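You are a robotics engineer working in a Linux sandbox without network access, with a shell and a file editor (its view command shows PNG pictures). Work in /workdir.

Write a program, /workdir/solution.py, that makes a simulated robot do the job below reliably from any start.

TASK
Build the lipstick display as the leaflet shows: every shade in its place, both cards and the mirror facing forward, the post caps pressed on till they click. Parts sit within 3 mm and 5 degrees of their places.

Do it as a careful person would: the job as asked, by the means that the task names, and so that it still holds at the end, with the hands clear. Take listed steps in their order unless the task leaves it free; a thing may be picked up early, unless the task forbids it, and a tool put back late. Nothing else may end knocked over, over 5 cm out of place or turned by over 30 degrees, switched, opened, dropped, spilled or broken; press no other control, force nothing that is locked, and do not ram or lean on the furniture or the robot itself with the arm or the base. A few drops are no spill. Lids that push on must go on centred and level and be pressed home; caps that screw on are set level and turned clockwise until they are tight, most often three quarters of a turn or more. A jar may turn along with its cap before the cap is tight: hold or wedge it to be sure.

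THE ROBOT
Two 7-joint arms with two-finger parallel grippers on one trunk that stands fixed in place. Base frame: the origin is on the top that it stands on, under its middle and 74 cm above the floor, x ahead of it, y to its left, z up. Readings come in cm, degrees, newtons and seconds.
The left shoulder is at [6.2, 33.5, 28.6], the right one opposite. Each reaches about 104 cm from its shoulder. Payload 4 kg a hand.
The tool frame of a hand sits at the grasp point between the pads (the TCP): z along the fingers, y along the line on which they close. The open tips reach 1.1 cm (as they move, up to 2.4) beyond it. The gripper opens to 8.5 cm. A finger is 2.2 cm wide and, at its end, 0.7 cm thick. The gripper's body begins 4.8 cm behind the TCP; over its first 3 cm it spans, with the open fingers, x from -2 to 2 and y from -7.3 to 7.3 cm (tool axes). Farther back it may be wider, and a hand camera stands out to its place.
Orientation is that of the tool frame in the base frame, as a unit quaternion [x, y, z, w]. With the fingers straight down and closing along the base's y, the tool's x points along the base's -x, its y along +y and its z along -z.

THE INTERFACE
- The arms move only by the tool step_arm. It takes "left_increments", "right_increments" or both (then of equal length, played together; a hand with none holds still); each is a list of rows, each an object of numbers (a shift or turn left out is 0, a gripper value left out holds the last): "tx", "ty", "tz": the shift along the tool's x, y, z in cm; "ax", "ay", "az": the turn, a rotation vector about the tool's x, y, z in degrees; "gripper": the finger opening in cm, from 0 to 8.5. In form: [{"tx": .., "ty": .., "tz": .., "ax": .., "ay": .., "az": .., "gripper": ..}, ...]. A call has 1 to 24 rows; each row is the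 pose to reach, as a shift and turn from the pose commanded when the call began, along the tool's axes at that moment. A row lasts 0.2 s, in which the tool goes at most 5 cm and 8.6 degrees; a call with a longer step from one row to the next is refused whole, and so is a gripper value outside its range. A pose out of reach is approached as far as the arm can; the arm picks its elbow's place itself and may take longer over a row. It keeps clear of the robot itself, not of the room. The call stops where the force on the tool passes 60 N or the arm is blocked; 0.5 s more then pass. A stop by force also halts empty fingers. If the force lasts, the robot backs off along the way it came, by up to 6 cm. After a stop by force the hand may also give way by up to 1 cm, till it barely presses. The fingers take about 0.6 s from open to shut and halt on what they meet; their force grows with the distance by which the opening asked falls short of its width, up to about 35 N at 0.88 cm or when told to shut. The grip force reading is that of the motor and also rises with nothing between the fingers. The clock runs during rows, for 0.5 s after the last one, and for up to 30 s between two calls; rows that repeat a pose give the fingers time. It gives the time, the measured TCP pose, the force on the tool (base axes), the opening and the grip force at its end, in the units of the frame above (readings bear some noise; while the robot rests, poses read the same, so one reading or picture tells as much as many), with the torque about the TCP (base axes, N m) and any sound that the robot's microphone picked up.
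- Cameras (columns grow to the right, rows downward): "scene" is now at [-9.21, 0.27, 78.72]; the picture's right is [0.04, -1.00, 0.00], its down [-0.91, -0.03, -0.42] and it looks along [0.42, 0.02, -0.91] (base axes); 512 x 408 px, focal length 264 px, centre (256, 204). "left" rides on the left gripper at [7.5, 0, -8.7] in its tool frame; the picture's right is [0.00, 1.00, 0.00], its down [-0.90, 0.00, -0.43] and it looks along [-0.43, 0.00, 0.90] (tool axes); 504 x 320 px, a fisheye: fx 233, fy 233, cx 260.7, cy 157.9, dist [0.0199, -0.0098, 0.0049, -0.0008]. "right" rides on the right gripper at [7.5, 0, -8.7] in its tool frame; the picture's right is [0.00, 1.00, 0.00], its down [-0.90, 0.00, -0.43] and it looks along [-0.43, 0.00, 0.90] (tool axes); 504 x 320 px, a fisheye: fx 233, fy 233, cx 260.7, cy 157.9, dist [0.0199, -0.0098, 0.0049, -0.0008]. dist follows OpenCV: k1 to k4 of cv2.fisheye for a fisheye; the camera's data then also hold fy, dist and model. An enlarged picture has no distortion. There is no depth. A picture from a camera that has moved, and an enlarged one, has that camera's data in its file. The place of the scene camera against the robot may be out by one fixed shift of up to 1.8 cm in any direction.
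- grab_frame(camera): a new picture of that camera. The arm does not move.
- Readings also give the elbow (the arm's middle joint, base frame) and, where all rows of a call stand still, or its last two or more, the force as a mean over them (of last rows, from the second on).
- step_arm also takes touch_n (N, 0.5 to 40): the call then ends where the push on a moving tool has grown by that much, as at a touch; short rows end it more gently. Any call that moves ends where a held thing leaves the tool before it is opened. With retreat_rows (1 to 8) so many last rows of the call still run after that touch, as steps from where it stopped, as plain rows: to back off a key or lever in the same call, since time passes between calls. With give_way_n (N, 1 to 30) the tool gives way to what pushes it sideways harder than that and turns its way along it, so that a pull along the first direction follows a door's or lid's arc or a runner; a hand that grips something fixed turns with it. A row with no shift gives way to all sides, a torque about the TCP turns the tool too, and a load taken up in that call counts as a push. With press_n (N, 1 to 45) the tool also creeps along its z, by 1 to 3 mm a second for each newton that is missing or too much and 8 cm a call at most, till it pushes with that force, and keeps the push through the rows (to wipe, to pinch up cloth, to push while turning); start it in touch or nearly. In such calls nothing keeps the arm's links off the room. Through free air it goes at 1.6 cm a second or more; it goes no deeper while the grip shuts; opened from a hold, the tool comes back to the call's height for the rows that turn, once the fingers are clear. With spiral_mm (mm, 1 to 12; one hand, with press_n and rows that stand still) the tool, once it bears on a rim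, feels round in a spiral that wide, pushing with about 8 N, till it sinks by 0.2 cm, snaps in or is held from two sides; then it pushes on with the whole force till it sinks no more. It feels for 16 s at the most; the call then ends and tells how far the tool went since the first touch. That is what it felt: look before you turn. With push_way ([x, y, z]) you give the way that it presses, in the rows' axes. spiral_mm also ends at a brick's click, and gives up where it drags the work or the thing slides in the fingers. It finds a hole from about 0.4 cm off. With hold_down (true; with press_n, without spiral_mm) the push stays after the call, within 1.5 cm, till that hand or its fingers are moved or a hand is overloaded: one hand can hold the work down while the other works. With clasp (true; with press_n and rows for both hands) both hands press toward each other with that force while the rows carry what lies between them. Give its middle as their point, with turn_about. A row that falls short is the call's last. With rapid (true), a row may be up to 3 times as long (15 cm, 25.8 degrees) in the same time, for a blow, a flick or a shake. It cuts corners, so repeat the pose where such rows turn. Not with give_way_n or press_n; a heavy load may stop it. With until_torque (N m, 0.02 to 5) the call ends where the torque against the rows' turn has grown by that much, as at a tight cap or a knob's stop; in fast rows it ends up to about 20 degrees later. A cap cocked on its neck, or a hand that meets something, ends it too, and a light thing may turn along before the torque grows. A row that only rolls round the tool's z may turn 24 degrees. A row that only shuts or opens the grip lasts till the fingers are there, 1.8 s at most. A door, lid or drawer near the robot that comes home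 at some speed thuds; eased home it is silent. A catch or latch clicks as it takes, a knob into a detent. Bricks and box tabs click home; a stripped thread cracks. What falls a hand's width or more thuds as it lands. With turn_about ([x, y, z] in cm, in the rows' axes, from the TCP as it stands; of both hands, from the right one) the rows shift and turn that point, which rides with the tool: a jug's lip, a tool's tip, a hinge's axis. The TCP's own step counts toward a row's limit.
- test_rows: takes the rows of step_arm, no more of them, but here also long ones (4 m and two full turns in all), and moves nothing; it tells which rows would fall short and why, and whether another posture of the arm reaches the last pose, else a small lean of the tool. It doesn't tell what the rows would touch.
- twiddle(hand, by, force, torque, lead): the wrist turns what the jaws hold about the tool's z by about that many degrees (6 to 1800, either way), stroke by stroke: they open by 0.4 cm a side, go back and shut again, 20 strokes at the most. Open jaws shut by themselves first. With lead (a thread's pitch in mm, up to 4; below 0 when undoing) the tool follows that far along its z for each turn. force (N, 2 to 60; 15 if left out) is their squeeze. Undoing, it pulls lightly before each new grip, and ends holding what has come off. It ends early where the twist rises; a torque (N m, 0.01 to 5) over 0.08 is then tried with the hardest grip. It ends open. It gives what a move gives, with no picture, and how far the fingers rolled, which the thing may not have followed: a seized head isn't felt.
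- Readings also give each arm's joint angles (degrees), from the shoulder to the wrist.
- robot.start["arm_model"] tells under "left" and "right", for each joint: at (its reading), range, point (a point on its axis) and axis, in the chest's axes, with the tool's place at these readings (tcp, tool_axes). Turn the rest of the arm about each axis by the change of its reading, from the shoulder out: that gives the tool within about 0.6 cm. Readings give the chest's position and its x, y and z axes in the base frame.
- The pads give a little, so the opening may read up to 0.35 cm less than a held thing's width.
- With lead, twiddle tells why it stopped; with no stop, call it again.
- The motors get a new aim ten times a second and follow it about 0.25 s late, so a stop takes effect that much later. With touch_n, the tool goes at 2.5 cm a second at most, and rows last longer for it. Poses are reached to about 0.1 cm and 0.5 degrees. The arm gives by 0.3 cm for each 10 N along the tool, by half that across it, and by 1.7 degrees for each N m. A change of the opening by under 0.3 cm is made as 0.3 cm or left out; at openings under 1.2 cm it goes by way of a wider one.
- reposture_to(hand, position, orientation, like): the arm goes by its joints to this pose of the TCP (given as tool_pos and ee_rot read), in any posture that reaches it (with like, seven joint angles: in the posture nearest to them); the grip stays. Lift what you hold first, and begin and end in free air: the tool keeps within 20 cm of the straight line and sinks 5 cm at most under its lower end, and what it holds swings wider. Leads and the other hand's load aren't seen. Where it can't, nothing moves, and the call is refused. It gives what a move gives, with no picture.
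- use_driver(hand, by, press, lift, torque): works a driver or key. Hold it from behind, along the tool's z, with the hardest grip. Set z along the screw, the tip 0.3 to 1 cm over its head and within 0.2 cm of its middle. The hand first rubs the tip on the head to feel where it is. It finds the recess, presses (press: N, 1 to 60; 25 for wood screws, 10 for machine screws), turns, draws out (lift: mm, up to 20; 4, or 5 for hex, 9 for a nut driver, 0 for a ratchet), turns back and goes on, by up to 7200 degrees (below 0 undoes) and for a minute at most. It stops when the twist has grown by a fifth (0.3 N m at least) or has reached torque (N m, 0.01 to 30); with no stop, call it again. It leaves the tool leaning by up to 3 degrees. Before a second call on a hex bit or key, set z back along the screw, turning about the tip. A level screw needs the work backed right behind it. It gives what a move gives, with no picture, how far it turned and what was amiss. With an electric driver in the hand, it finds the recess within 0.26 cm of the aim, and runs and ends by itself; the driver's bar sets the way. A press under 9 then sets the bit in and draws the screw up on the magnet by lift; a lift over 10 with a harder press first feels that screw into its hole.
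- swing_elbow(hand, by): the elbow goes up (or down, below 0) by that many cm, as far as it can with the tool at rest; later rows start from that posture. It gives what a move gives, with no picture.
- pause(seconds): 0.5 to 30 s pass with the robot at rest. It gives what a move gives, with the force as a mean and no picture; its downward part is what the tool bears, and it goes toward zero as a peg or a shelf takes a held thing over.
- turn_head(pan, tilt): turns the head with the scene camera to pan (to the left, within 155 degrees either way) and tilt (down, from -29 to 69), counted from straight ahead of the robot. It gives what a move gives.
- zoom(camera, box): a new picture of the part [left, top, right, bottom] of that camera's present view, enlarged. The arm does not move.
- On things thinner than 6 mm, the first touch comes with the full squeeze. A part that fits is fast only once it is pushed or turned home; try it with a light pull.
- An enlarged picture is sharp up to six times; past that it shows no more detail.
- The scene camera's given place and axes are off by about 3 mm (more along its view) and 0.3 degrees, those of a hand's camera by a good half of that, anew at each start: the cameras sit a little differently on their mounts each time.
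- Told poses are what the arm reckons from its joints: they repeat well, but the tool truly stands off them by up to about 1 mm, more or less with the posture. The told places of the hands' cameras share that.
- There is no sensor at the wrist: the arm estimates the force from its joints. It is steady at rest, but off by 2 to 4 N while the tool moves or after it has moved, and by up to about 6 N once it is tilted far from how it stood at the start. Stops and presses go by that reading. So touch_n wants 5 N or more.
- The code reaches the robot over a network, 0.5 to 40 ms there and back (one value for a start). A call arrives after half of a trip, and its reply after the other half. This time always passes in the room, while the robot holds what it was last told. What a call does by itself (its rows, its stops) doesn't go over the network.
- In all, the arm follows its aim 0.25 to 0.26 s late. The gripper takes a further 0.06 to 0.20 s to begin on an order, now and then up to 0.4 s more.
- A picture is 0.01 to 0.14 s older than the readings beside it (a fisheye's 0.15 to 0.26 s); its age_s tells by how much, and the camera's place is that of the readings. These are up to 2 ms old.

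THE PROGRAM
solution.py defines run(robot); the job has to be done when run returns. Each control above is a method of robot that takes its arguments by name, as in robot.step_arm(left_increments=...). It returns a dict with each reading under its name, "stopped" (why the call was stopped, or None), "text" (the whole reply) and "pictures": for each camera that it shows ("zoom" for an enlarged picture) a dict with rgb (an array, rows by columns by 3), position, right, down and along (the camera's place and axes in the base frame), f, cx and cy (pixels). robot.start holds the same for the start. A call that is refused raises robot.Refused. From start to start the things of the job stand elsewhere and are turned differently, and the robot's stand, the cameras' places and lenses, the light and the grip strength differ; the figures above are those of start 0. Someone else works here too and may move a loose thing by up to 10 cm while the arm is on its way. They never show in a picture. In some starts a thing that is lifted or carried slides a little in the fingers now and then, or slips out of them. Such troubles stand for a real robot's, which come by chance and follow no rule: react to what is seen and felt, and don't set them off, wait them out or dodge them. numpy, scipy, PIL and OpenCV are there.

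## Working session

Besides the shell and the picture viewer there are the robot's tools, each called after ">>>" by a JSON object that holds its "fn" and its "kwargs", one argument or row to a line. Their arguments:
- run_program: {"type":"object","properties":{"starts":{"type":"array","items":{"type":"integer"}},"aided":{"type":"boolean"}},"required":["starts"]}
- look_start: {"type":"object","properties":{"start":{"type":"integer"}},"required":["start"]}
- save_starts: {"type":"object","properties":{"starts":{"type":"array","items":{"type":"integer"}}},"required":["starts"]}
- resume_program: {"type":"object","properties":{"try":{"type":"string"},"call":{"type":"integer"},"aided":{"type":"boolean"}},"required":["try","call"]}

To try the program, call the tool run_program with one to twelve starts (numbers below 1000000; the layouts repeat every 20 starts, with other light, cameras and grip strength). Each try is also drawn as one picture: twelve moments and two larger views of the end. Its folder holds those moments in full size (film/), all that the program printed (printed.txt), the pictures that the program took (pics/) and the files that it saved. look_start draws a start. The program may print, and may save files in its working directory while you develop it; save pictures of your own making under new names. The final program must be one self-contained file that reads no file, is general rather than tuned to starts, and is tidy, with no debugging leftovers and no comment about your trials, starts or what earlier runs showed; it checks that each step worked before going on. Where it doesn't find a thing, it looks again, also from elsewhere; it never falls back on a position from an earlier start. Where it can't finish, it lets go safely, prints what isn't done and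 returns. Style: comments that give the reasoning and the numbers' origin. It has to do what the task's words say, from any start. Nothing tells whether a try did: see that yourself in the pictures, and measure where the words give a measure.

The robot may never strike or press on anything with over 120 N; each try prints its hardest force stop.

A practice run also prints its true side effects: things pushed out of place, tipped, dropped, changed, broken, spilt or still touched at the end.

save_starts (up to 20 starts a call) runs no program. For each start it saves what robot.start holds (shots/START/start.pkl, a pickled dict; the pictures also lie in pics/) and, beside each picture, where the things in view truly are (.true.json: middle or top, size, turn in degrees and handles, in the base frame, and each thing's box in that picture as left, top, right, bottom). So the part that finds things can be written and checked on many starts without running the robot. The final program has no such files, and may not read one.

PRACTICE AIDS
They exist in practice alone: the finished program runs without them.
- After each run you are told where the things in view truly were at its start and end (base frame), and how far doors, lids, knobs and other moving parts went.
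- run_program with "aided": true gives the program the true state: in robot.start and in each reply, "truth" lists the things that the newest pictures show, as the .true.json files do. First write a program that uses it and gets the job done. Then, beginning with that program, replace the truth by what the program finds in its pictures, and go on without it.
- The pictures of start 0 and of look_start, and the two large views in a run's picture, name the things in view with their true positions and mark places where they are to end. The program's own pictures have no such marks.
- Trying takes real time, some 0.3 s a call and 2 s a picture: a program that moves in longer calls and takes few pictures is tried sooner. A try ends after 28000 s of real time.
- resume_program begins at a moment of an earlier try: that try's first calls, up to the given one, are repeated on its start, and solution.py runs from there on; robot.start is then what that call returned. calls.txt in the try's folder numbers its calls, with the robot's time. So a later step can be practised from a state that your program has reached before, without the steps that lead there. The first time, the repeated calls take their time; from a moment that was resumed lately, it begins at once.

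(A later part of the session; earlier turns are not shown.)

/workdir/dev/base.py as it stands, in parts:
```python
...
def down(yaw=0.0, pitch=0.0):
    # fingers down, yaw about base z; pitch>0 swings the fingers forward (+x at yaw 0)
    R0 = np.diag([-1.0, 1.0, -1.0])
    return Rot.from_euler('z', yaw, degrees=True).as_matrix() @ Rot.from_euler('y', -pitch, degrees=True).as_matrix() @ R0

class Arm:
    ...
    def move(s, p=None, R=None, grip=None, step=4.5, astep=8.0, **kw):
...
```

>>> {"fn": "run_program", "kwargs": {
  "starts": [0],
  "aided": true
}}

```text
start 0: the program ran to its end; ended at 6 s after 15 calls; force stops 0; side effects: none; picture: runs/003_start0/film.png
truly, at the start (base frame, cm): grooved post middle [42.0, 40.0, 8.9], turned -90.0 degrees; grooved post middle [42.0, 34.0, 8.9], turned -90.0 degrees; header card middle [46.3, 31.5, 4.0], turned -90.0 degrees; shade strip middle [37.7, 31.5, 2.4], turned -90.0 degrees; round mirror middle [42.0, 24.5, 6.6], turned -90.0 degrees; gloss riser middle [26.3, 33.0, 2.2], turned -62.0 degrees; wand pot middle [20.1, 47.5, 3.4], turned -1.0 degrees; red tester lipstick middle [8.1, -17.9, 3.6], turned -90.0 degrees; orange tester lipstick middle [23.0, -48.4, 3.6], turned -11.0 degrees; pink tester lipstick middle [7.7, -13.1, 3.6], turned 119.0 degrees; purple tester lipstick middle [27.7, -35.3, 3.6], turned 53.0 degrees; beige tester lipstick middle [20.1, -11.9, 3.6], turned -122.0 degrees; brown tester lipstick middle [22.9, -41.2, 3.6], turned -136.0 degrees; pink tester gloss middle [36.9, -38.8, 3.9], turned -94.0 degrees; orange tester gloss middle [41.7, -37.3, 3.9], turned -79.0 degrees; red tester gloss middle [36.6, -23.8, 3.9], turned -63.0 degrees
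truly, at the end (base frame, cm): grooved post middle [42.0, 40.0, 8.9], turned -90.0 degrees; grooved post middle [42.0, 34.0, 8.9], turned -90.0 degrees; header card middle [46.3, 31.5, 4.0], turned -90.0 degrees; shade strip middle [37.7, 31.5, 2.4], turned -90.0 degrees; round mirror middle [42.0, 24.5, 6.6], turned -90.0 degrees; gloss riser middle [26.3, 33.0, 2.2], turned -62.0 degrees; wand pot middle [20.1, 47.5, 3.4], turned -1.0 degrees; red tester lipstick middle [8.1, -17.9, 3.6], turned -90.0 degrees; orange tester lipstick middle [23.0, -48.4, 3.6], turned -11.0 degrees; pink tester lipstick middle [7.7, -13.1, 3.6], turned 119.0 degrees; purple tester lipstick middle [27.7, -35.3, 3.6], turned 53.0 degrees; beige tester lipstick middle [20.1, -11.9, 3.6], turned -122.0 degrees; brown tester lipstick middle [22.9, -41.2, 3.6], turned -136.0 degrees; pink tester gloss middle [36.9, -38.8, 3.9], turned -94.0 degrees; orange tester gloss middle [41.7, -37.3, 3.9], turned -79.0 degrees; red tester gloss middle [36.6, -23.8, 3.9], turned -63.0 degrees
 -0.4184]), 'along': array([ 0.4181,  0.0161, -0.9083]), 'f': 1079.5, 'cx': -221.2, 'cy': 240.9, 'age_s': 0.029, 'rgb': (408, 512, 3)}
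time: 2.7
left_tool_pos: [30.01, 24.96, 29.98]
left_ee_rot: [0.001, 1.0, 0.0, 0.0]
left_ft_force: [-0.2, 1.3, 0.5]
left_ft_torque: [-0.36, 0.04, -0.17]
left_grip_width: 8.51
left_gripper_force: 0.0
left_joint angles: [5.0, -6.2, -11.6, 113.5, -1.3, 72.5, 164.0]
left_elbow: [1.4, 34.02, 70.4]
right_tool_pos: [29.55, -73.12, 28.52]
right_ee_rot: [0.0, 1.0, 0.0, 0.0]
right_ft_force: [0.0, 0.2, -0.1]
right_ft_torque: [-0.02, 0.02, -0.01]
right_grip_width: 8.51
right_gripper_force: 0.1
right_joint angles: [-58.8, 22.5, 1.3, 82.2, -0.5, 75.3, -119.8]
right_elbow: [13.91, -47.11, 67.5]
left joints allow a turn about the tool's z of: [10.0, -360.0]
chest position: [-0.0, -0.01, 28.57]
chest axes: [[1.0, 0.0, 0.0], [0.0, 1.0, 0.0], [0.0, 0.0, 1.0]]
head pan, tilt: [2.2, 65.3]
dict_keys(['stopped', 'text', 'time', 'left_tool_pos', 'left_ee_rot', 'left_ft_force', 'left_ft_torque', 'left_grip_width', 'left_gripper_force', 'left_joint angles', 'left_elbow', 'right_tool_pos', 'right_ee_rot', 'right_ft_force', 'right_ft_torque', 'right_grip_width', 'right_gripper_force', 'right_joint angles', 'right_elbow', "left joints allow a turn about the tool's z of", 'chest position', 'chest axes', 'head pan, tilt', 'truth', 'pictures']) dict_keys([])
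time: 5.5
left_tool_pos: [30.02, 24.97, 29.98]
left_ee_rot: [0.001, 1.0, 0.0, 0.0]
left_ft_force: [-0.4, 1.7, 0.5]
left_ft_torque: [-0.42, 0.01, -0.17]
left_grip_width: 8.51
left_gripper_force: 0.1
left_joint angles: [5.0, -6.2, -11.6, 113.6, -1.3, 72.5, 164.0]
left_elbow: [1.4, 34.02, 70.4]
right_tool_pos: [34.96, -24.97, 29.96]
right_ee_rot: [-0.002, 0.985, -0.001, 0.173]
right_ft_force: [-0.8, -1.6, -1.2]
right_ft_torque: [0.03, -0.33, -0.09]
right_grip_width: 8.51
right_gripper_force: 0.1
right_joint angles: [-51.0, -24.0, -47.1, 121.5, -22.3, 56.5, -167.2]
right_elbow: [-5.59, -19.78, 66.8]
right joints allow a turn about the tool's z of: [70.0, -360.0]
chest position: [-0.0, -0.01, 28.57]
chest axes: [[1.0, 0.0, 0.0], [0.0, 1.0, 0.0], [0.0, 0.0, 1.0]]
head pan, tilt: [2.2, 65.3]
taken
dict_keys(['stopped', 'text', 'taken', 'truth', 'pictures'])
{'position': array([ 24.86, -25.03,  35.58]), 'right': array([-2.4e-03,  1.0e+00, -6.0e-04]), 'down': array([0.7028, 0.0021, 0.7113]), 'along': array([ 0.7113,  0.0013, -0.7028]), 'f': 461.8, 'cx': 253.7, 'cy': 246.4, 'age_s': 0.248, 'rgb': (504, 504, 3)}
```

```bash
cd /workdir; ls runs/003_start0 runs/003_start0/*/; cat runs/003_start0/calls.txt; head -c 1500 runs/003_start0/printed.txt; cat > dev/mont.py <<'EOF'
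import sys
from PIL import Image, ImageDraw
def mont(files,out,cols=3,scale=1.0):
    ims=[Image.open(f).convert('RGB') if isinstance(f,str) else Image.fromarray(f) for f in files]
    ims=[i.resize((int(i.width*scale),int(i.height*scale)),Image.LANCZOS) for i in ims]
    w=max(i.width for i in ims);h=max(i.height for i in ims)
    cols=min(cols,len(ims))
    W=Image.new('RGB',(w*cols,h*((len(ims)+cols-1)//cols)))
    for j,im in enumerate(ims):
        W.paste(im,((j%cols)*w,(j//cols)*h))
        if isinstance(files[j],str): ImageDraw.Draw(W).text(((j%cols)*w+2,(j//cols)*h+2),files[j].split('/')[-1][:-4],fill=(255,255,0))
    W.save(out)
if __name__=='__main__':
    mont(sys.argv[4:],sys.argv[1],int(sys.argv[2]),float(sys.argv[3]))
EOF
python3 dev/mont.py tmp/m.png 3 1 $(ls runs/003_start0/pics/*zoom*.png | head -9)
```

```text
runs/003_start0:
calls.txt
film
film.png
pics
printed.txt
solution.py

runs/003_start0/film/:
00_0s.png
01_0s.png
02_0s.png
03_5s.png
04_5s.png
05_5s.png
06_5s.png
07_5s.png
08_5s.png
09_6s.png
10_6s.png
11_6s.png

runs/003_start0/pics/:
000_left.json
000_left.png
000_right.json
000_right.png
000_scene.json
000_scene.png
001_zoom.json
001_zoom.png
002_zoom.json
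002_zoom.png
003_zoom.json
003_zoom.png
004_zoom.json
004_zoom.png
005_zoom.json
005_zoom.png
006_zoom.json
006_zoom.png
007_zoom.json
007_zoom.png
008_zoom.json
008_zoom.png
009_zoom.json
009_zoom.png
010_zoom.json
010_zoom.png
014_right.json
014_right.png
015_zoom.json
015_zoom.png
016_left.json
016_left.png
1 0.0 s zoom
2 0.1 s zoom
3 0.1 s zoom
4 0.1 s zoom
5 0.1 s zoom
6 0.1 s zoom
7 0.1 s zoom
8 0.1 s zoom
9 0.2 s zoom
10 0.2 s zoom
11 2.7 s step_arm
12 5.5 s step_arm
13 5.5 s grab_frame
14 5.5 s zoom
15 5.5 s grab_frame
[{'name': 'grooved post', 'centre': [42.0, 40.0, 8.9], 'size': [2.4, 2.0, 16.8], 'yaw': -90.0, 'tilt': 0, 'foot_top_z': [0.5, 17.3]}, {'name': 'grooved post', 'centre': [42.0, 34.0, 8.9], 'size': [2.4, 2.0, 16.8], 'yaw': -90.0, 'tilt': 0, 'foot_top_z': [0.5, 17.3]}, {'name': 'header card', 'centre': [46.3, 31.5, 4.0], 'size': [21.7, 0.3, 7.0], 'yaw': -90.0, 'tilt': 0, 'foot_top_z': [0.5, 7.5]}, {'name': 'shade strip', 'centre': [37.7, 31.5, 2.4], 'size': [21.6, 0.3, 3.8], 'yaw': -90.0, 'tilt': 0, 'foot_top_z': [0.5, 4.3]}, {'name': 'round mirror', 'centre': [42.0, 24.5, 6.6], 'size': [6.0, 0.8, 12.2], 'yaw': -90.0, 'tilt': 0, 'foot_top_z': [0.5, 12.7]}, {'name': 'gloss riser', 'centre': [26.3, 33.0, 2.2], 'size': [17.0, 4.0, 4.4], 'yaw': -62.0, 'tilt': 0, 'foot_top_z': [0.0, 4.4]}, {'name': 'wand pot', 'centre': [20.1, 47.5, 3.4], 'size': [3.6, 3.6, 6.8], 'yaw': -1.0, 'tilt': 0, 'foot_top_z': [0.0, 6.8]}, {'name': 'red tester lipstick', 'centre': [8.1, -17.9, 3.6], 'size': [2.1, 2.1, 7.2], 'yaw': -90.0, 'tilt': 0, 'foot_top_z': [0.0, 7.2]}, {'name': 'orange tester lipstick', 'centre': [23.0, -48.4, 3.6], 'size': [2.1, 2.1, 7.2], 'yaw': -11.0, 'tilt': 0, 'foot_top_z': [0.0, 7.2]}, {'name': 'pink tester lipstick', 'centre': [7.7, -13.1, 3.6], 'size':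 [2.1, 2.1, 7.2], 'yaw': 119.0, 'tilt': 0, 'foot_top_z': [0.0, 7.2]}, {'name': 'purple tester lipstick', 'centre': [27.7, -35.3, 3.6], 'size': [2.1, 2.1, 7.2], 'yaw': 53.0, 'tilt': 0, 'foot_top_z': [0.0, 7.2]}, {'name': 'beige teste
```

View /workdir/tmp/m.png

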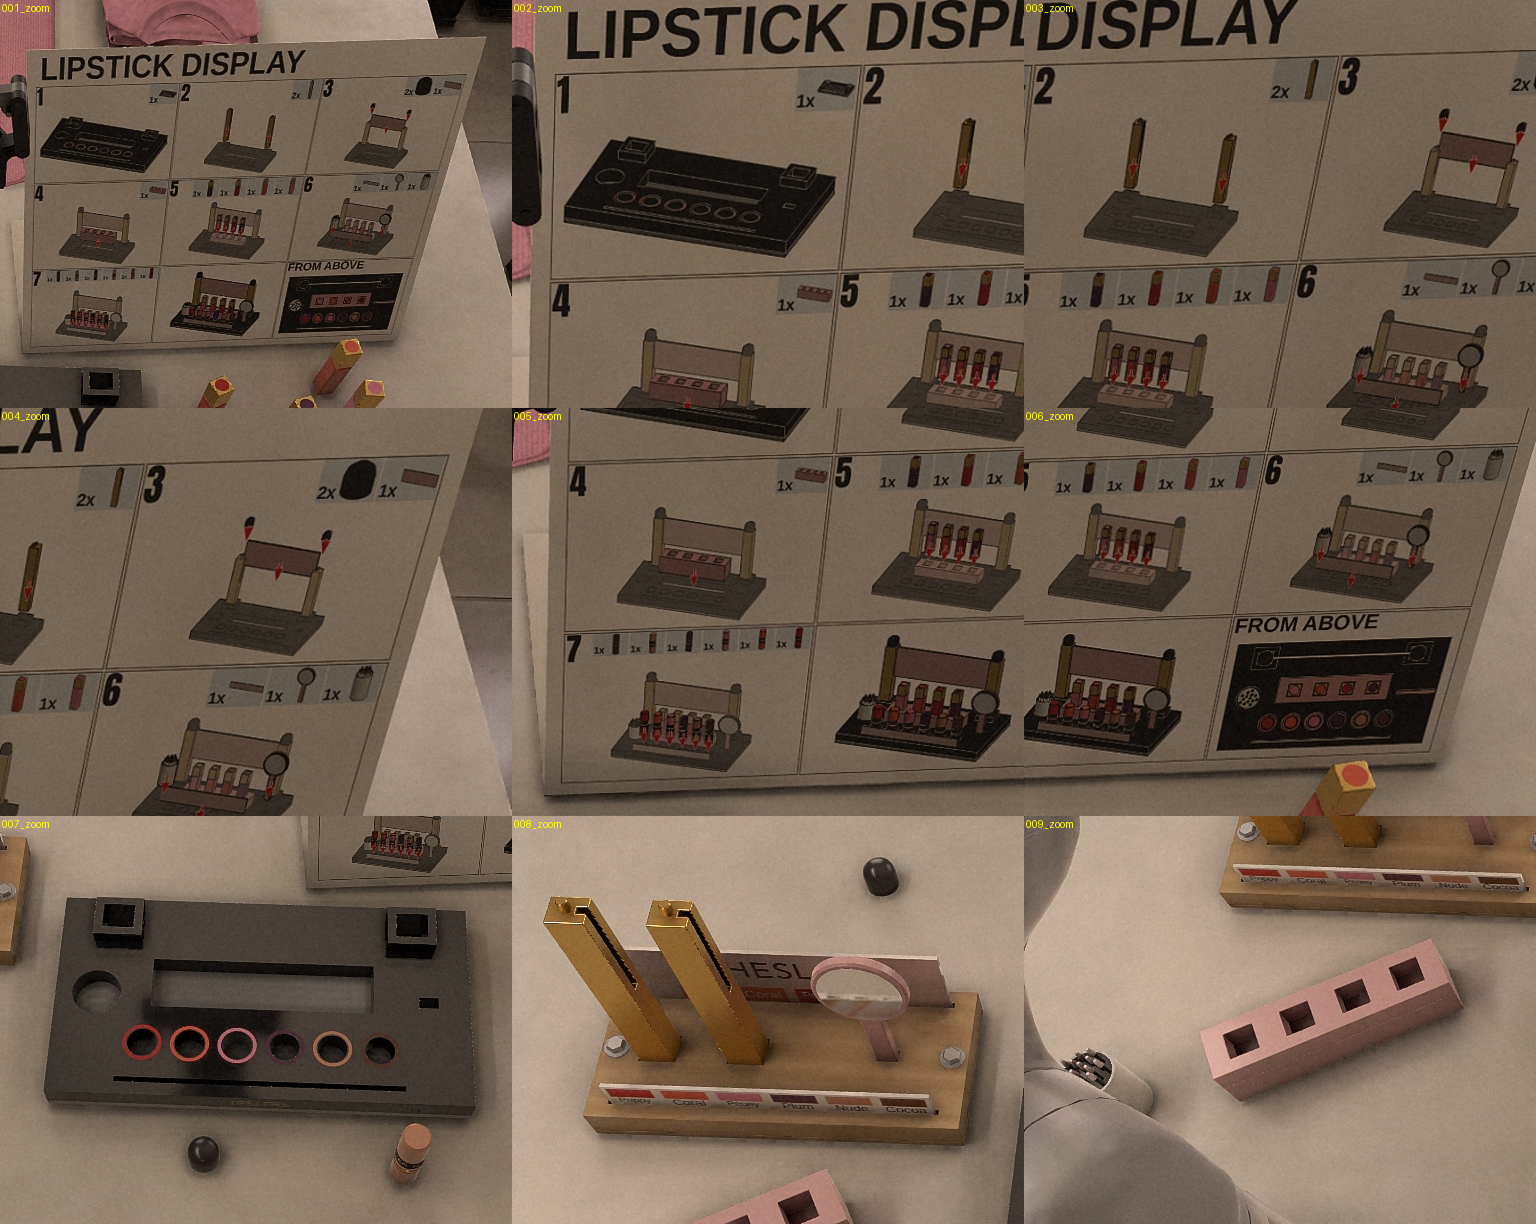

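```bash
cd /workdir; python3 dev/mont.py tmp/m.png 2 1.3 runs/003_start0/pics/01{0_zoom,4_right,5_zoom,6_left}.png
```

```text
(no output)
```

View /workdir/tmp/m.png

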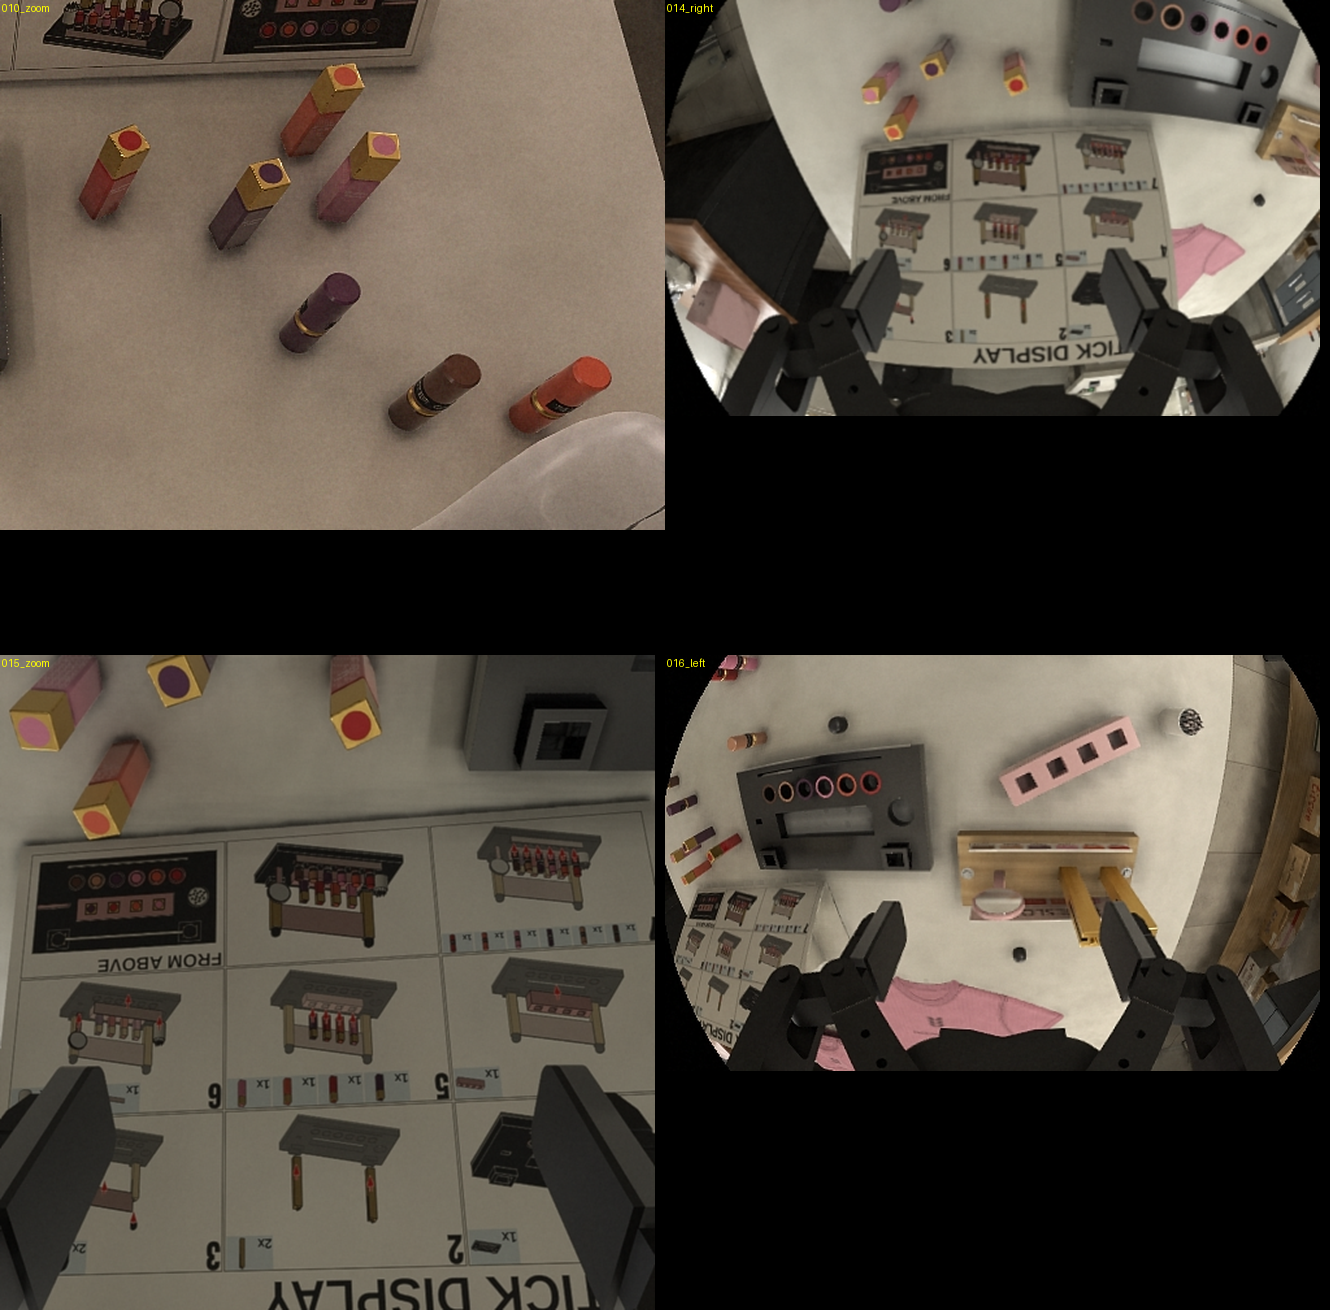

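View /workdir/runs/003_start0/film.png

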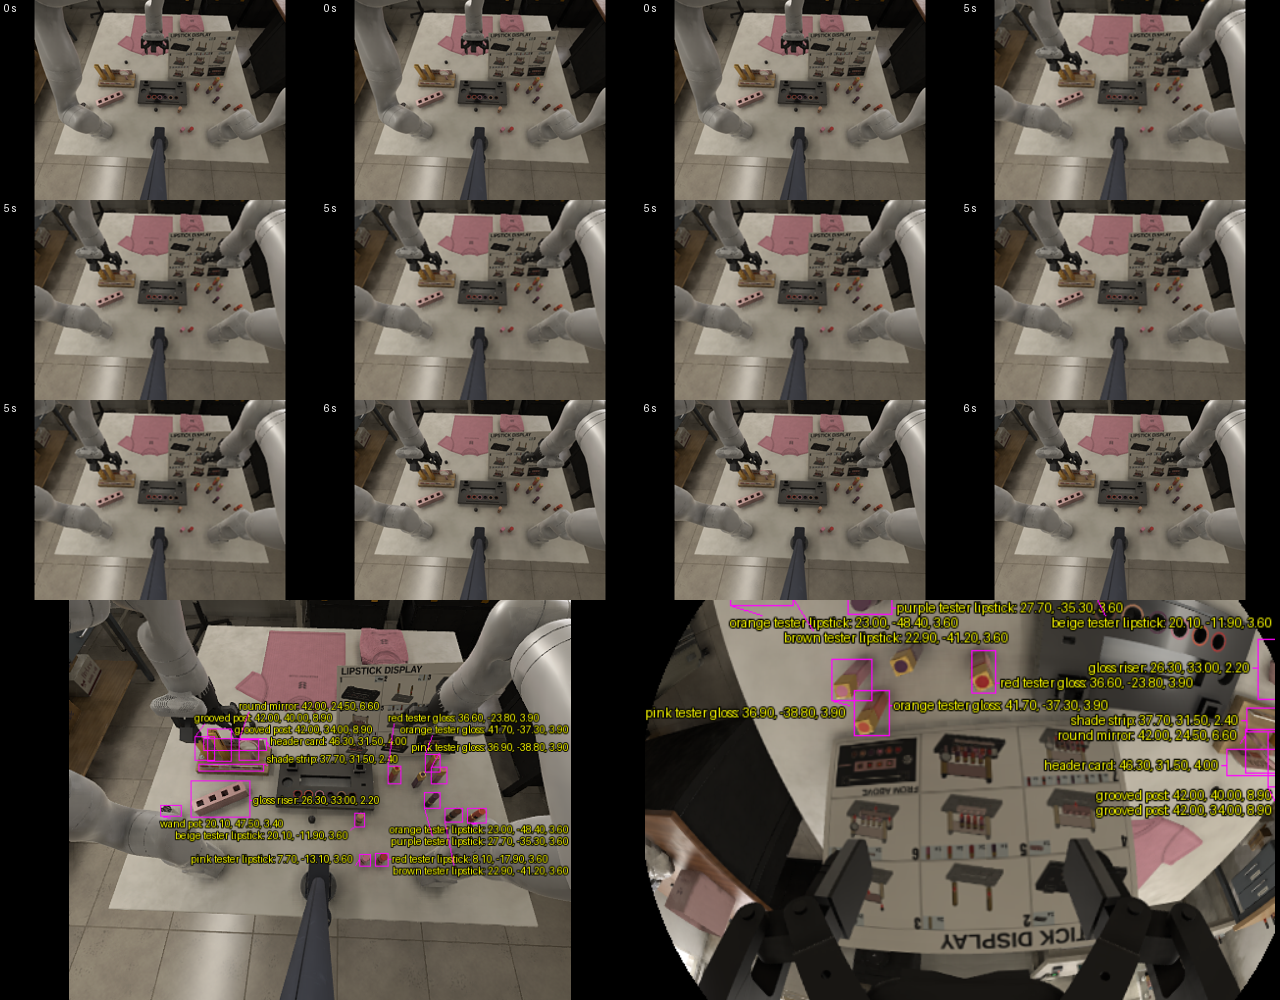

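```bash
cd /workdir; python3 -c "
import pickle,sys
sys.path.insert(0,'dev')
from mont import mont
import numpy as np
ims=[pickle.load(open(f'shots/{i}/start.pkl','rb'))['pictures'] for i in range(20)]
mont([p['right']['rgb'][::-1,::-1].copy() for p in ims[:12]],'tmp/m.png',3,1)
mont([p['left']['rgb'][::-1,::-1].copy() for p in ims[4:20]],'tmp/m2.png',4,0.85)
"
```

```text
(no output)
```

View /workdir/tmp/m.png

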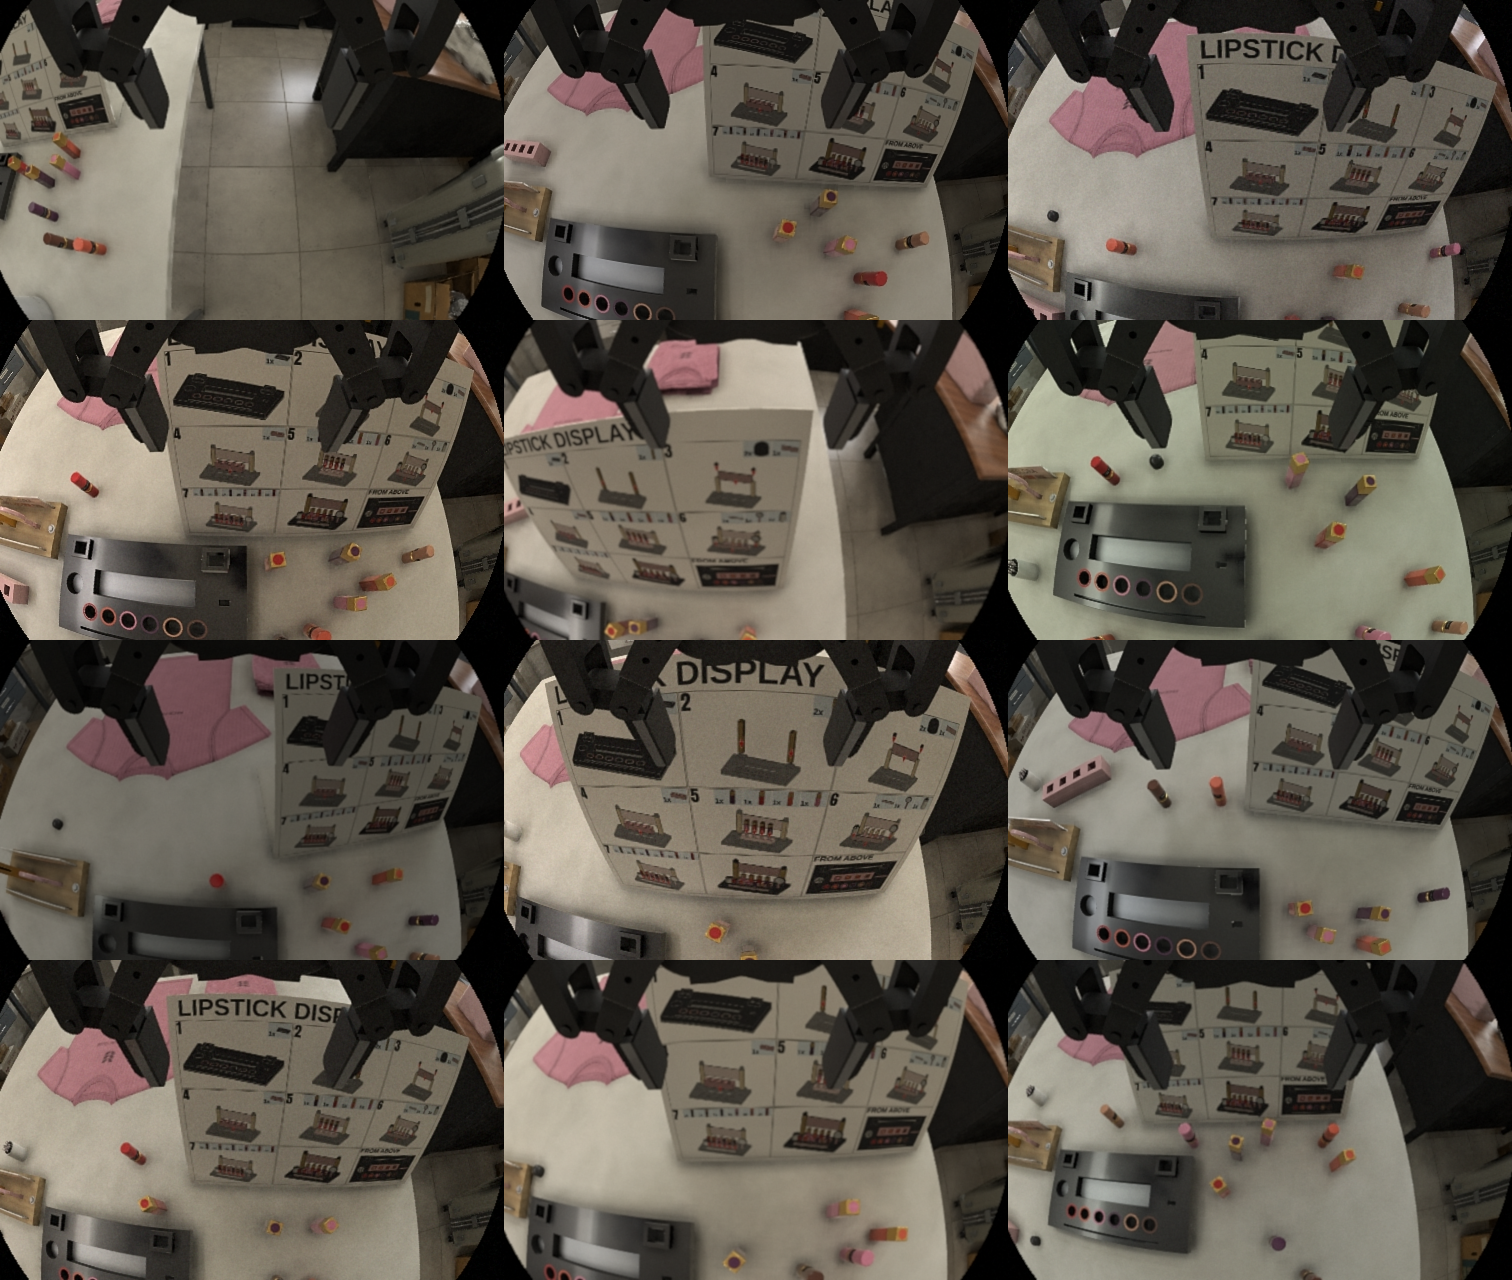

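View /workdir/tmp/m2.png

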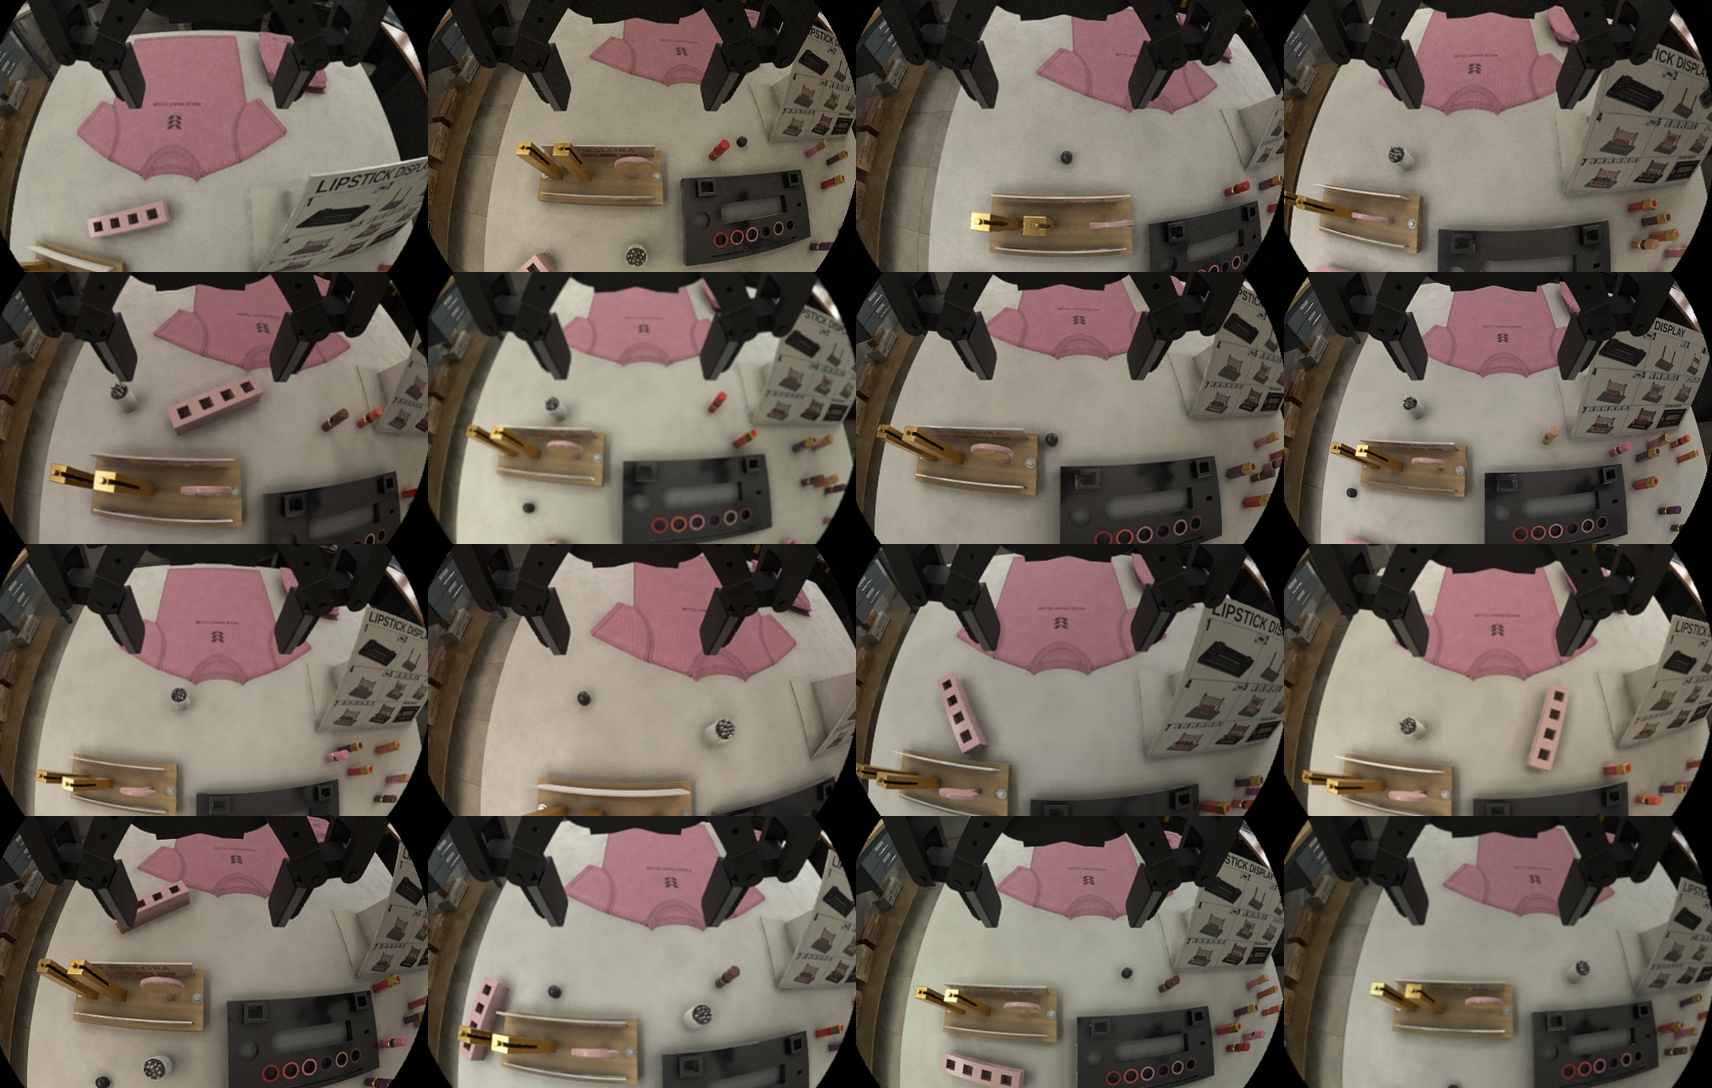

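```bash
cd /workdir; cat >> dev/base.py <<'EOF'

class View:
    def __init__(s, p):
        s.rgb = p.get('rgb'); s.pos = np.array(p['position'], float)
        M = np.array([p['right'], p['down'], p['along']], float)
        U,_,Vt = np.linalg.svd(M); s.M = U@Vt
        s.f, s.cx, s.cy = p['f'], p['cx'], p['cy']
        s.k = np.array(p['dist']) if p.get('model') == 'fisheye' else None
    def project(s, P):
        c = (np.asarray(P, float) - s.pos) @ s.M.T
        if s.k is None:
            return np.stack([s.cx + s.f*c[...,0]/c[...,2], s.cy + s.f*c[...,1]/c[...,2]], -1)
        r = np.hypot(c[...,0], c[...,1]) + 1e-9; t = np.arctan2(r, c[...,2]); t2 = t*t
        d = t*(1 + t2*(s.k[0] + t2*(s.k[1] + t2*(s.k[2] + t2*s.k[3]))))
        return np.stack([s.cx + s.f*d*c[...,0]/r, s.cy + s.f*d*c[...,1]/r], -1)
    def ray(s, uv):
        uv = np.asarray(uv, float); x = (uv[...,0]-s.cx)/s.f; y = (uv[...,1]-s.cy)/s.f
        if s.k is None: c = np.stack([x, y, np.ones_like(x)], -1)
        else:
            d = np.hypot(x, y)+1e-9; t = d.copy()
            for _ in range(8):
                t2 = t*t; t = d/(1 + t2*(s.k[0] + t2*(s.k[1] + t2*(s.k[2] + t2*s.k[3]))))
            c = np.stack([np.sin(t)*x/d, np.sin(t)*y/d, np.cos(t)], -1)
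        c = c @ s.M
        return c/np.linalg.norm(c, axis=-1, keepdims=True)
    def hit(s, uv, z):
        d = s.ray(uv); return s.pos + d*((z - s.pos[2])/d[...,2])[...,None]
    def sample(s, P):
        uv = s.project(P).astype(np.float32) - 0.5
        return cv2.remap(s.rgb, uv[...,0], uv[...,1], cv2.INTER_CUBIC)

def zoom_at(robot, side, p, half):
    v = View(robot.grab_frame(camera=side)['pictures'][side]) if not isinstance(p, tuple) else p[0]
    if isinstance(p, tuple): p = p[1]
    u = v.project(np.array(p, float)); h = half/np.linalg.norm(np.array(p)-v.pos)*v.f
    box = [int(max(0,u[0]-h)), int(max(0,u[1]-h)), int(min(504,u[0]+h)), int(min(320,u[1]+h))]
    try:
        return robot.zoom(camera=side, box=box)['pictures']['zoom']
    except robot.Refused as e:
        print('refused', box, e)
EOF
cat dev/base.py > solution.py; cat >> solution.py <<'EOF'

def run(robot):
    L=Arm(robot,'left'); R=Arm(robot,'right')
    L.move([30,35,32])
    R.move([38,-25,28],down(0,20))
    # leaflet
    for y in range(3):
        for x in range(3):
            pass
    v=View(robot.grab_frame(camera='right')['pictures']['right'])
    for b in ([130,90,250,210],[215,90,335,210],[290,90,410,210]):
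        z=robot.zoom(camera='right',box=b)['pictures']['zoom']; print({k:v for k,v in z.items() if k!='rgb'})
    R.move([44,-33,20],down(0,15))
    v=View(robot.grab_frame(camera='right')['pictures']['right'])
    for p in ([49,-36,4],[49,-24,4]):
        z=zoom_at(robot,'right',(v,p),6.5); print({k:v for k,v in z.items() if k!='rgb'})
    R.move([44,-33,30],down(0,0))
    R.move([30,-35,30],down(0,0))
    # base from above with left
    for pos,pitch in (([34,2,22],-20),([30,10,16],0),([30,-6,16],0)):
        L.move(pos,down(0,pitch))
        v=View(robot.grab_frame(camera='left')['pictures']['left'])
        for p in ([32,pos[1]+5,2],[32,pos[1]-5,2]):
            z=zoom_at(robot,'left',(v,p),9); print({k:v for k,v in z.items() if k!='rgb'})
    L.move([30,-6,30]); L.move([25,33,30]); 
    L.move([25,33,14],down(0,30))
    v=View(robot.grab_frame(camera='left')['pictures']['left'])
    zoom_at(robot,'left',(v,[26.3,33,2]),10)
    L.move([22,33,20],down(0,35))
    v=View(robot.grab_frame(camera='left')['pictures']['left'])
    zoom_at(robot,'left',(v,[42,37,8]),10)
    zoom_at(robot,'left',(v,[42,26,6]),10)
    print(robot.test_rows(left_increments=[{'tx':-100.0,'az':90.0}])['text'])
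    print(robot.test_rows(left_increments=[{'tz':-10.0,'az':90.0}]))
EOF
```

```text
(no output)
```

>>> {"fn": "run_program", "kwargs": {
  "starts": [0]
}}

```text
start 0: the program ran to its end; ended at 31 s after 35 calls; force stops 0; side effects: none; picture: runs/004_start0/film.png
truly, at the start (base frame, cm): grooved post middle [42.0, 40.0, 8.9], turned -90.0 degrees; grooved post middle [42.0, 34.0, 8.9], turned -90.0 degrees; header card middle [46.3, 31.5, 4.0], turned -90.0 degrees; shade strip middle [37.7, 31.5, 2.4], turned -90.0 degrees; round mirror middle [42.0, 24.5, 6.6], turned -90.0 degrees; gloss riser middle [26.3, 33.0, 2.2], turned -62.0 degrees; wand pot middle [20.1, 47.5, 3.4], turned -1.0 degrees; red tester lipstick middle [8.1, -17.9, 3.6], turned -90.0 degrees; orange tester lipstick middle [23.0, -48.4, 3.6], turned -11.0 degrees; pink tester lipstick middle [7.7, -13.1, 3.6], turned 119.0 degrees; purple tester lipstick middle [27.7, -35.3, 3.6], turned 53.0 degrees; beige tester lipstick middle [20.1, -11.9, 3.6], turned -122.0 degrees; brown tester lipstick middle [22.9, -41.2, 3.6], turned -136.0 degrees; pink tester gloss middle [36.9, -38.8, 3.9], turned -94.0 degrees; orange tester gloss middle [41.7, -37.3, 3.9], turned -79.0 degrees; red tester gloss middle [36.6, -23.8, 3.9], turned -63.0 degrees
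truly, at the end (base frame, cm): grooved post middle [42.0, 40.0, 8.9], turned -90.0 degrees; grooved post middle [42.0, 34.0, 8.9], turned -90.0 degrees; header card middle [46.3, 31.5, 4.0], turned -90.0 degrees; shade strip middle [37.7, 31.5, 2.4], turned -90.0 degrees; round mirror middle [42.0, 24.5, 6.6], turned -90.0 degrees; gloss riser middle [26.3, 33.0, 2.2], turned -62.0 degrees; wand pot middle [20.1, 47.5, 3.4], turned -1.0 degrees; red tester lipstick middle [8.1, -17.9, 3.6], turned -90.0 degrees; orange tester lipstick middle [23.0, -48.4, 3.6], turned -11.0 degrees; pink tester lipstick middle [7.7, -13.1, 3.6], turned 119.0 degrees; purple tester lipstick middle [27.7, -35.3, 3.6], turned 53.0 degrees; beige tester lipstick middle [20.1, -11.9, 3.6], turned -122.0 degrees; brown tester lipstick middle [22.9, -41.2, 3.6], turned -136.0 degrees; pink tester gloss middle [36.9, -38.8, 3.9], turned -94.0 degrees; orange tester gloss middle [41.7, -37.3, 3.9], turned -79.0 degrees; red tester gloss middle [36.6, -23.8, 3.9], turned -63.0 degrees
.7033, -0.0011,  0.7109]), 'along': array([ 0.7109,  0.0014, -0.7033]), 'f': 925.9, 'cx': 189.3, 'cy': 286.5, 'age_s': 0.234}
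{'position': array([ 27.91, -24.99,  33.67]), 'right': array([-7.e-04,  1.e+00,  2.e-03]), 'down': array([ 0.7032, -0.0009,  0.711 ]), 'along': array([ 0.711 ,  0.0019, -0.7032]), 'f': 790.1, 'cx': -100.0, 'cy': 285.1, 'age_s': 0.241}
{'position': array([ 34.4 , -32.98,  26.56]), 'right': array([0.0033, 1.    , 0.0047]), 'down': array([ 0.7605, -0.0055,  0.6493]), 'along': array([ 0.6493,  0.0015, -0.7605]), 'f': 968.7, 'cx': 375.6, 'cy': 394.7, 'age_s': 0.229}
{'position': array([ 34.4 , -32.98,  26.56]), 'right': array([0.0032, 1.    , 0.0048]), 'down': array([ 0.7605, -0.0055,  0.6493]), 'along': array([ 0.6493,  0.0015, -0.7605]), 'f': 918.5, 'cx': -84.6, 'cy': 393.5, 'age_s': 0.249}
{'position': array([30.  ,  2.16, 32.86]), 'right': array([-1.4e-03,  1.0e+00, -6.0e-04]), 'down': array([0.9955, 0.0015, 0.0948]), 'along': array([ 9.480e-02, -5.000e-04, -9.955e-01]), 'f': 797.0, 'cx': 110.8, 'cy': 283.2, 'age_s': 0.238}
{'position': array([30.  ,  2.16, 32.86]), 'right': array([-1.4e-03,  1.0e+00, -6.0e-04]), 'down': array([0.9955, 0.0015, 0.0948]), 'along': array([ 9.480e-02, -5.000e-04, -9.955e-01]), 'f': 794.2, 'cx': 401.7, 'cy': 283.1, 'age_s': 0.225}
{'position': array([22.56, 10.13, 24.8 ]), 'right': array([0.0027, 1.    , 0.0028]), 'down': array([ 0.9041, -0.0036,  0.4274]), 'along': array([ 0.4275,  0.0013, -0.9041]), 'f': 606.5, 'cx': 108.5, 'cy': 291.5, 'age_s': 0.23}
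{'position': array([22.56, 10.13, 24.8 ]), 'right': array([0.0027, 1.    , 0.0028]), 'down': array([ 0.9041, -0.0036,  0.4274]), 'along': array([ 0.4275,  0.0013, -0.9041]), 'f': 599.0, 'cx': 406.0, 'cy': 289.5, 'age_s': 0.24}
{'position': array([22.57, -5.85, 24.9 ]), 'right': array([0.0028, 1.    , 0.0019]), 'down': array([ 0.9042, -0.0033,  0.4273]), 'along': array([ 4.273e-01,  5.000e-04, -9.042e-01]), 'f': 603.7, 'cx': 110.8, 'cy': 292.8, 'age_s': 0.229}
{'position': array([22.57, -5.85, 24.9 ]), 'right': array([0.0028, 1.    , 0.0019]), 'down': array([ 0.9042, -0.0033,  0.4272]), 'along': array([ 4.273e-01,  5.000e-04, -9.042e-01]), 'f': 602.9, 'cx': 407.0, 'cy': 291.4, 'age_s': 0.216}
left hand would fall short: row 1 (row 1: joint 6, 7 at its end (1 is at the shoulder); short by 58.5 cm and 53.0 degrees; no clear posture reaches the last pose from here)
{'stopped': None, 'text': 'every row is in reach', 'every row is in reach': '', 'pictures': {}}
```

```bash
cd /workdir; ls runs/004_start0/pics/*zoom.png | xargs -n1 basename | tr '\n' ' '; python3 -c "
import glob,sys,numpy as np
sys.path.insert(0,'dev')
from mont import mont
from PIL import Image
f=sorted(glob.glob('runs/004_start0/pics/*zoom.png'))
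def ld(x,g=1.0): return (np.clip(np.array(Image.open(x))[::-1,::-1]/255.*g,0,1)**0.7*255).astype('uint8')
mont([ld(x,1.4) for x in f[:5]],'tmp/m.png',3,1.1)
mont([ld(x) for x in f[5:]],'tmp/m2.png',3,1)
"
```

```text
005_zoom.png 006_zoom.png 007_zoom.png 010_zoom.png 011_zoom.png 018_zoom.png 019_zoom.png 022_zoom.png 023_zoom.png 026_zoom.png 027_zoom.png 034_zoom.png 037_zoom.png 038_zoom.png 
```

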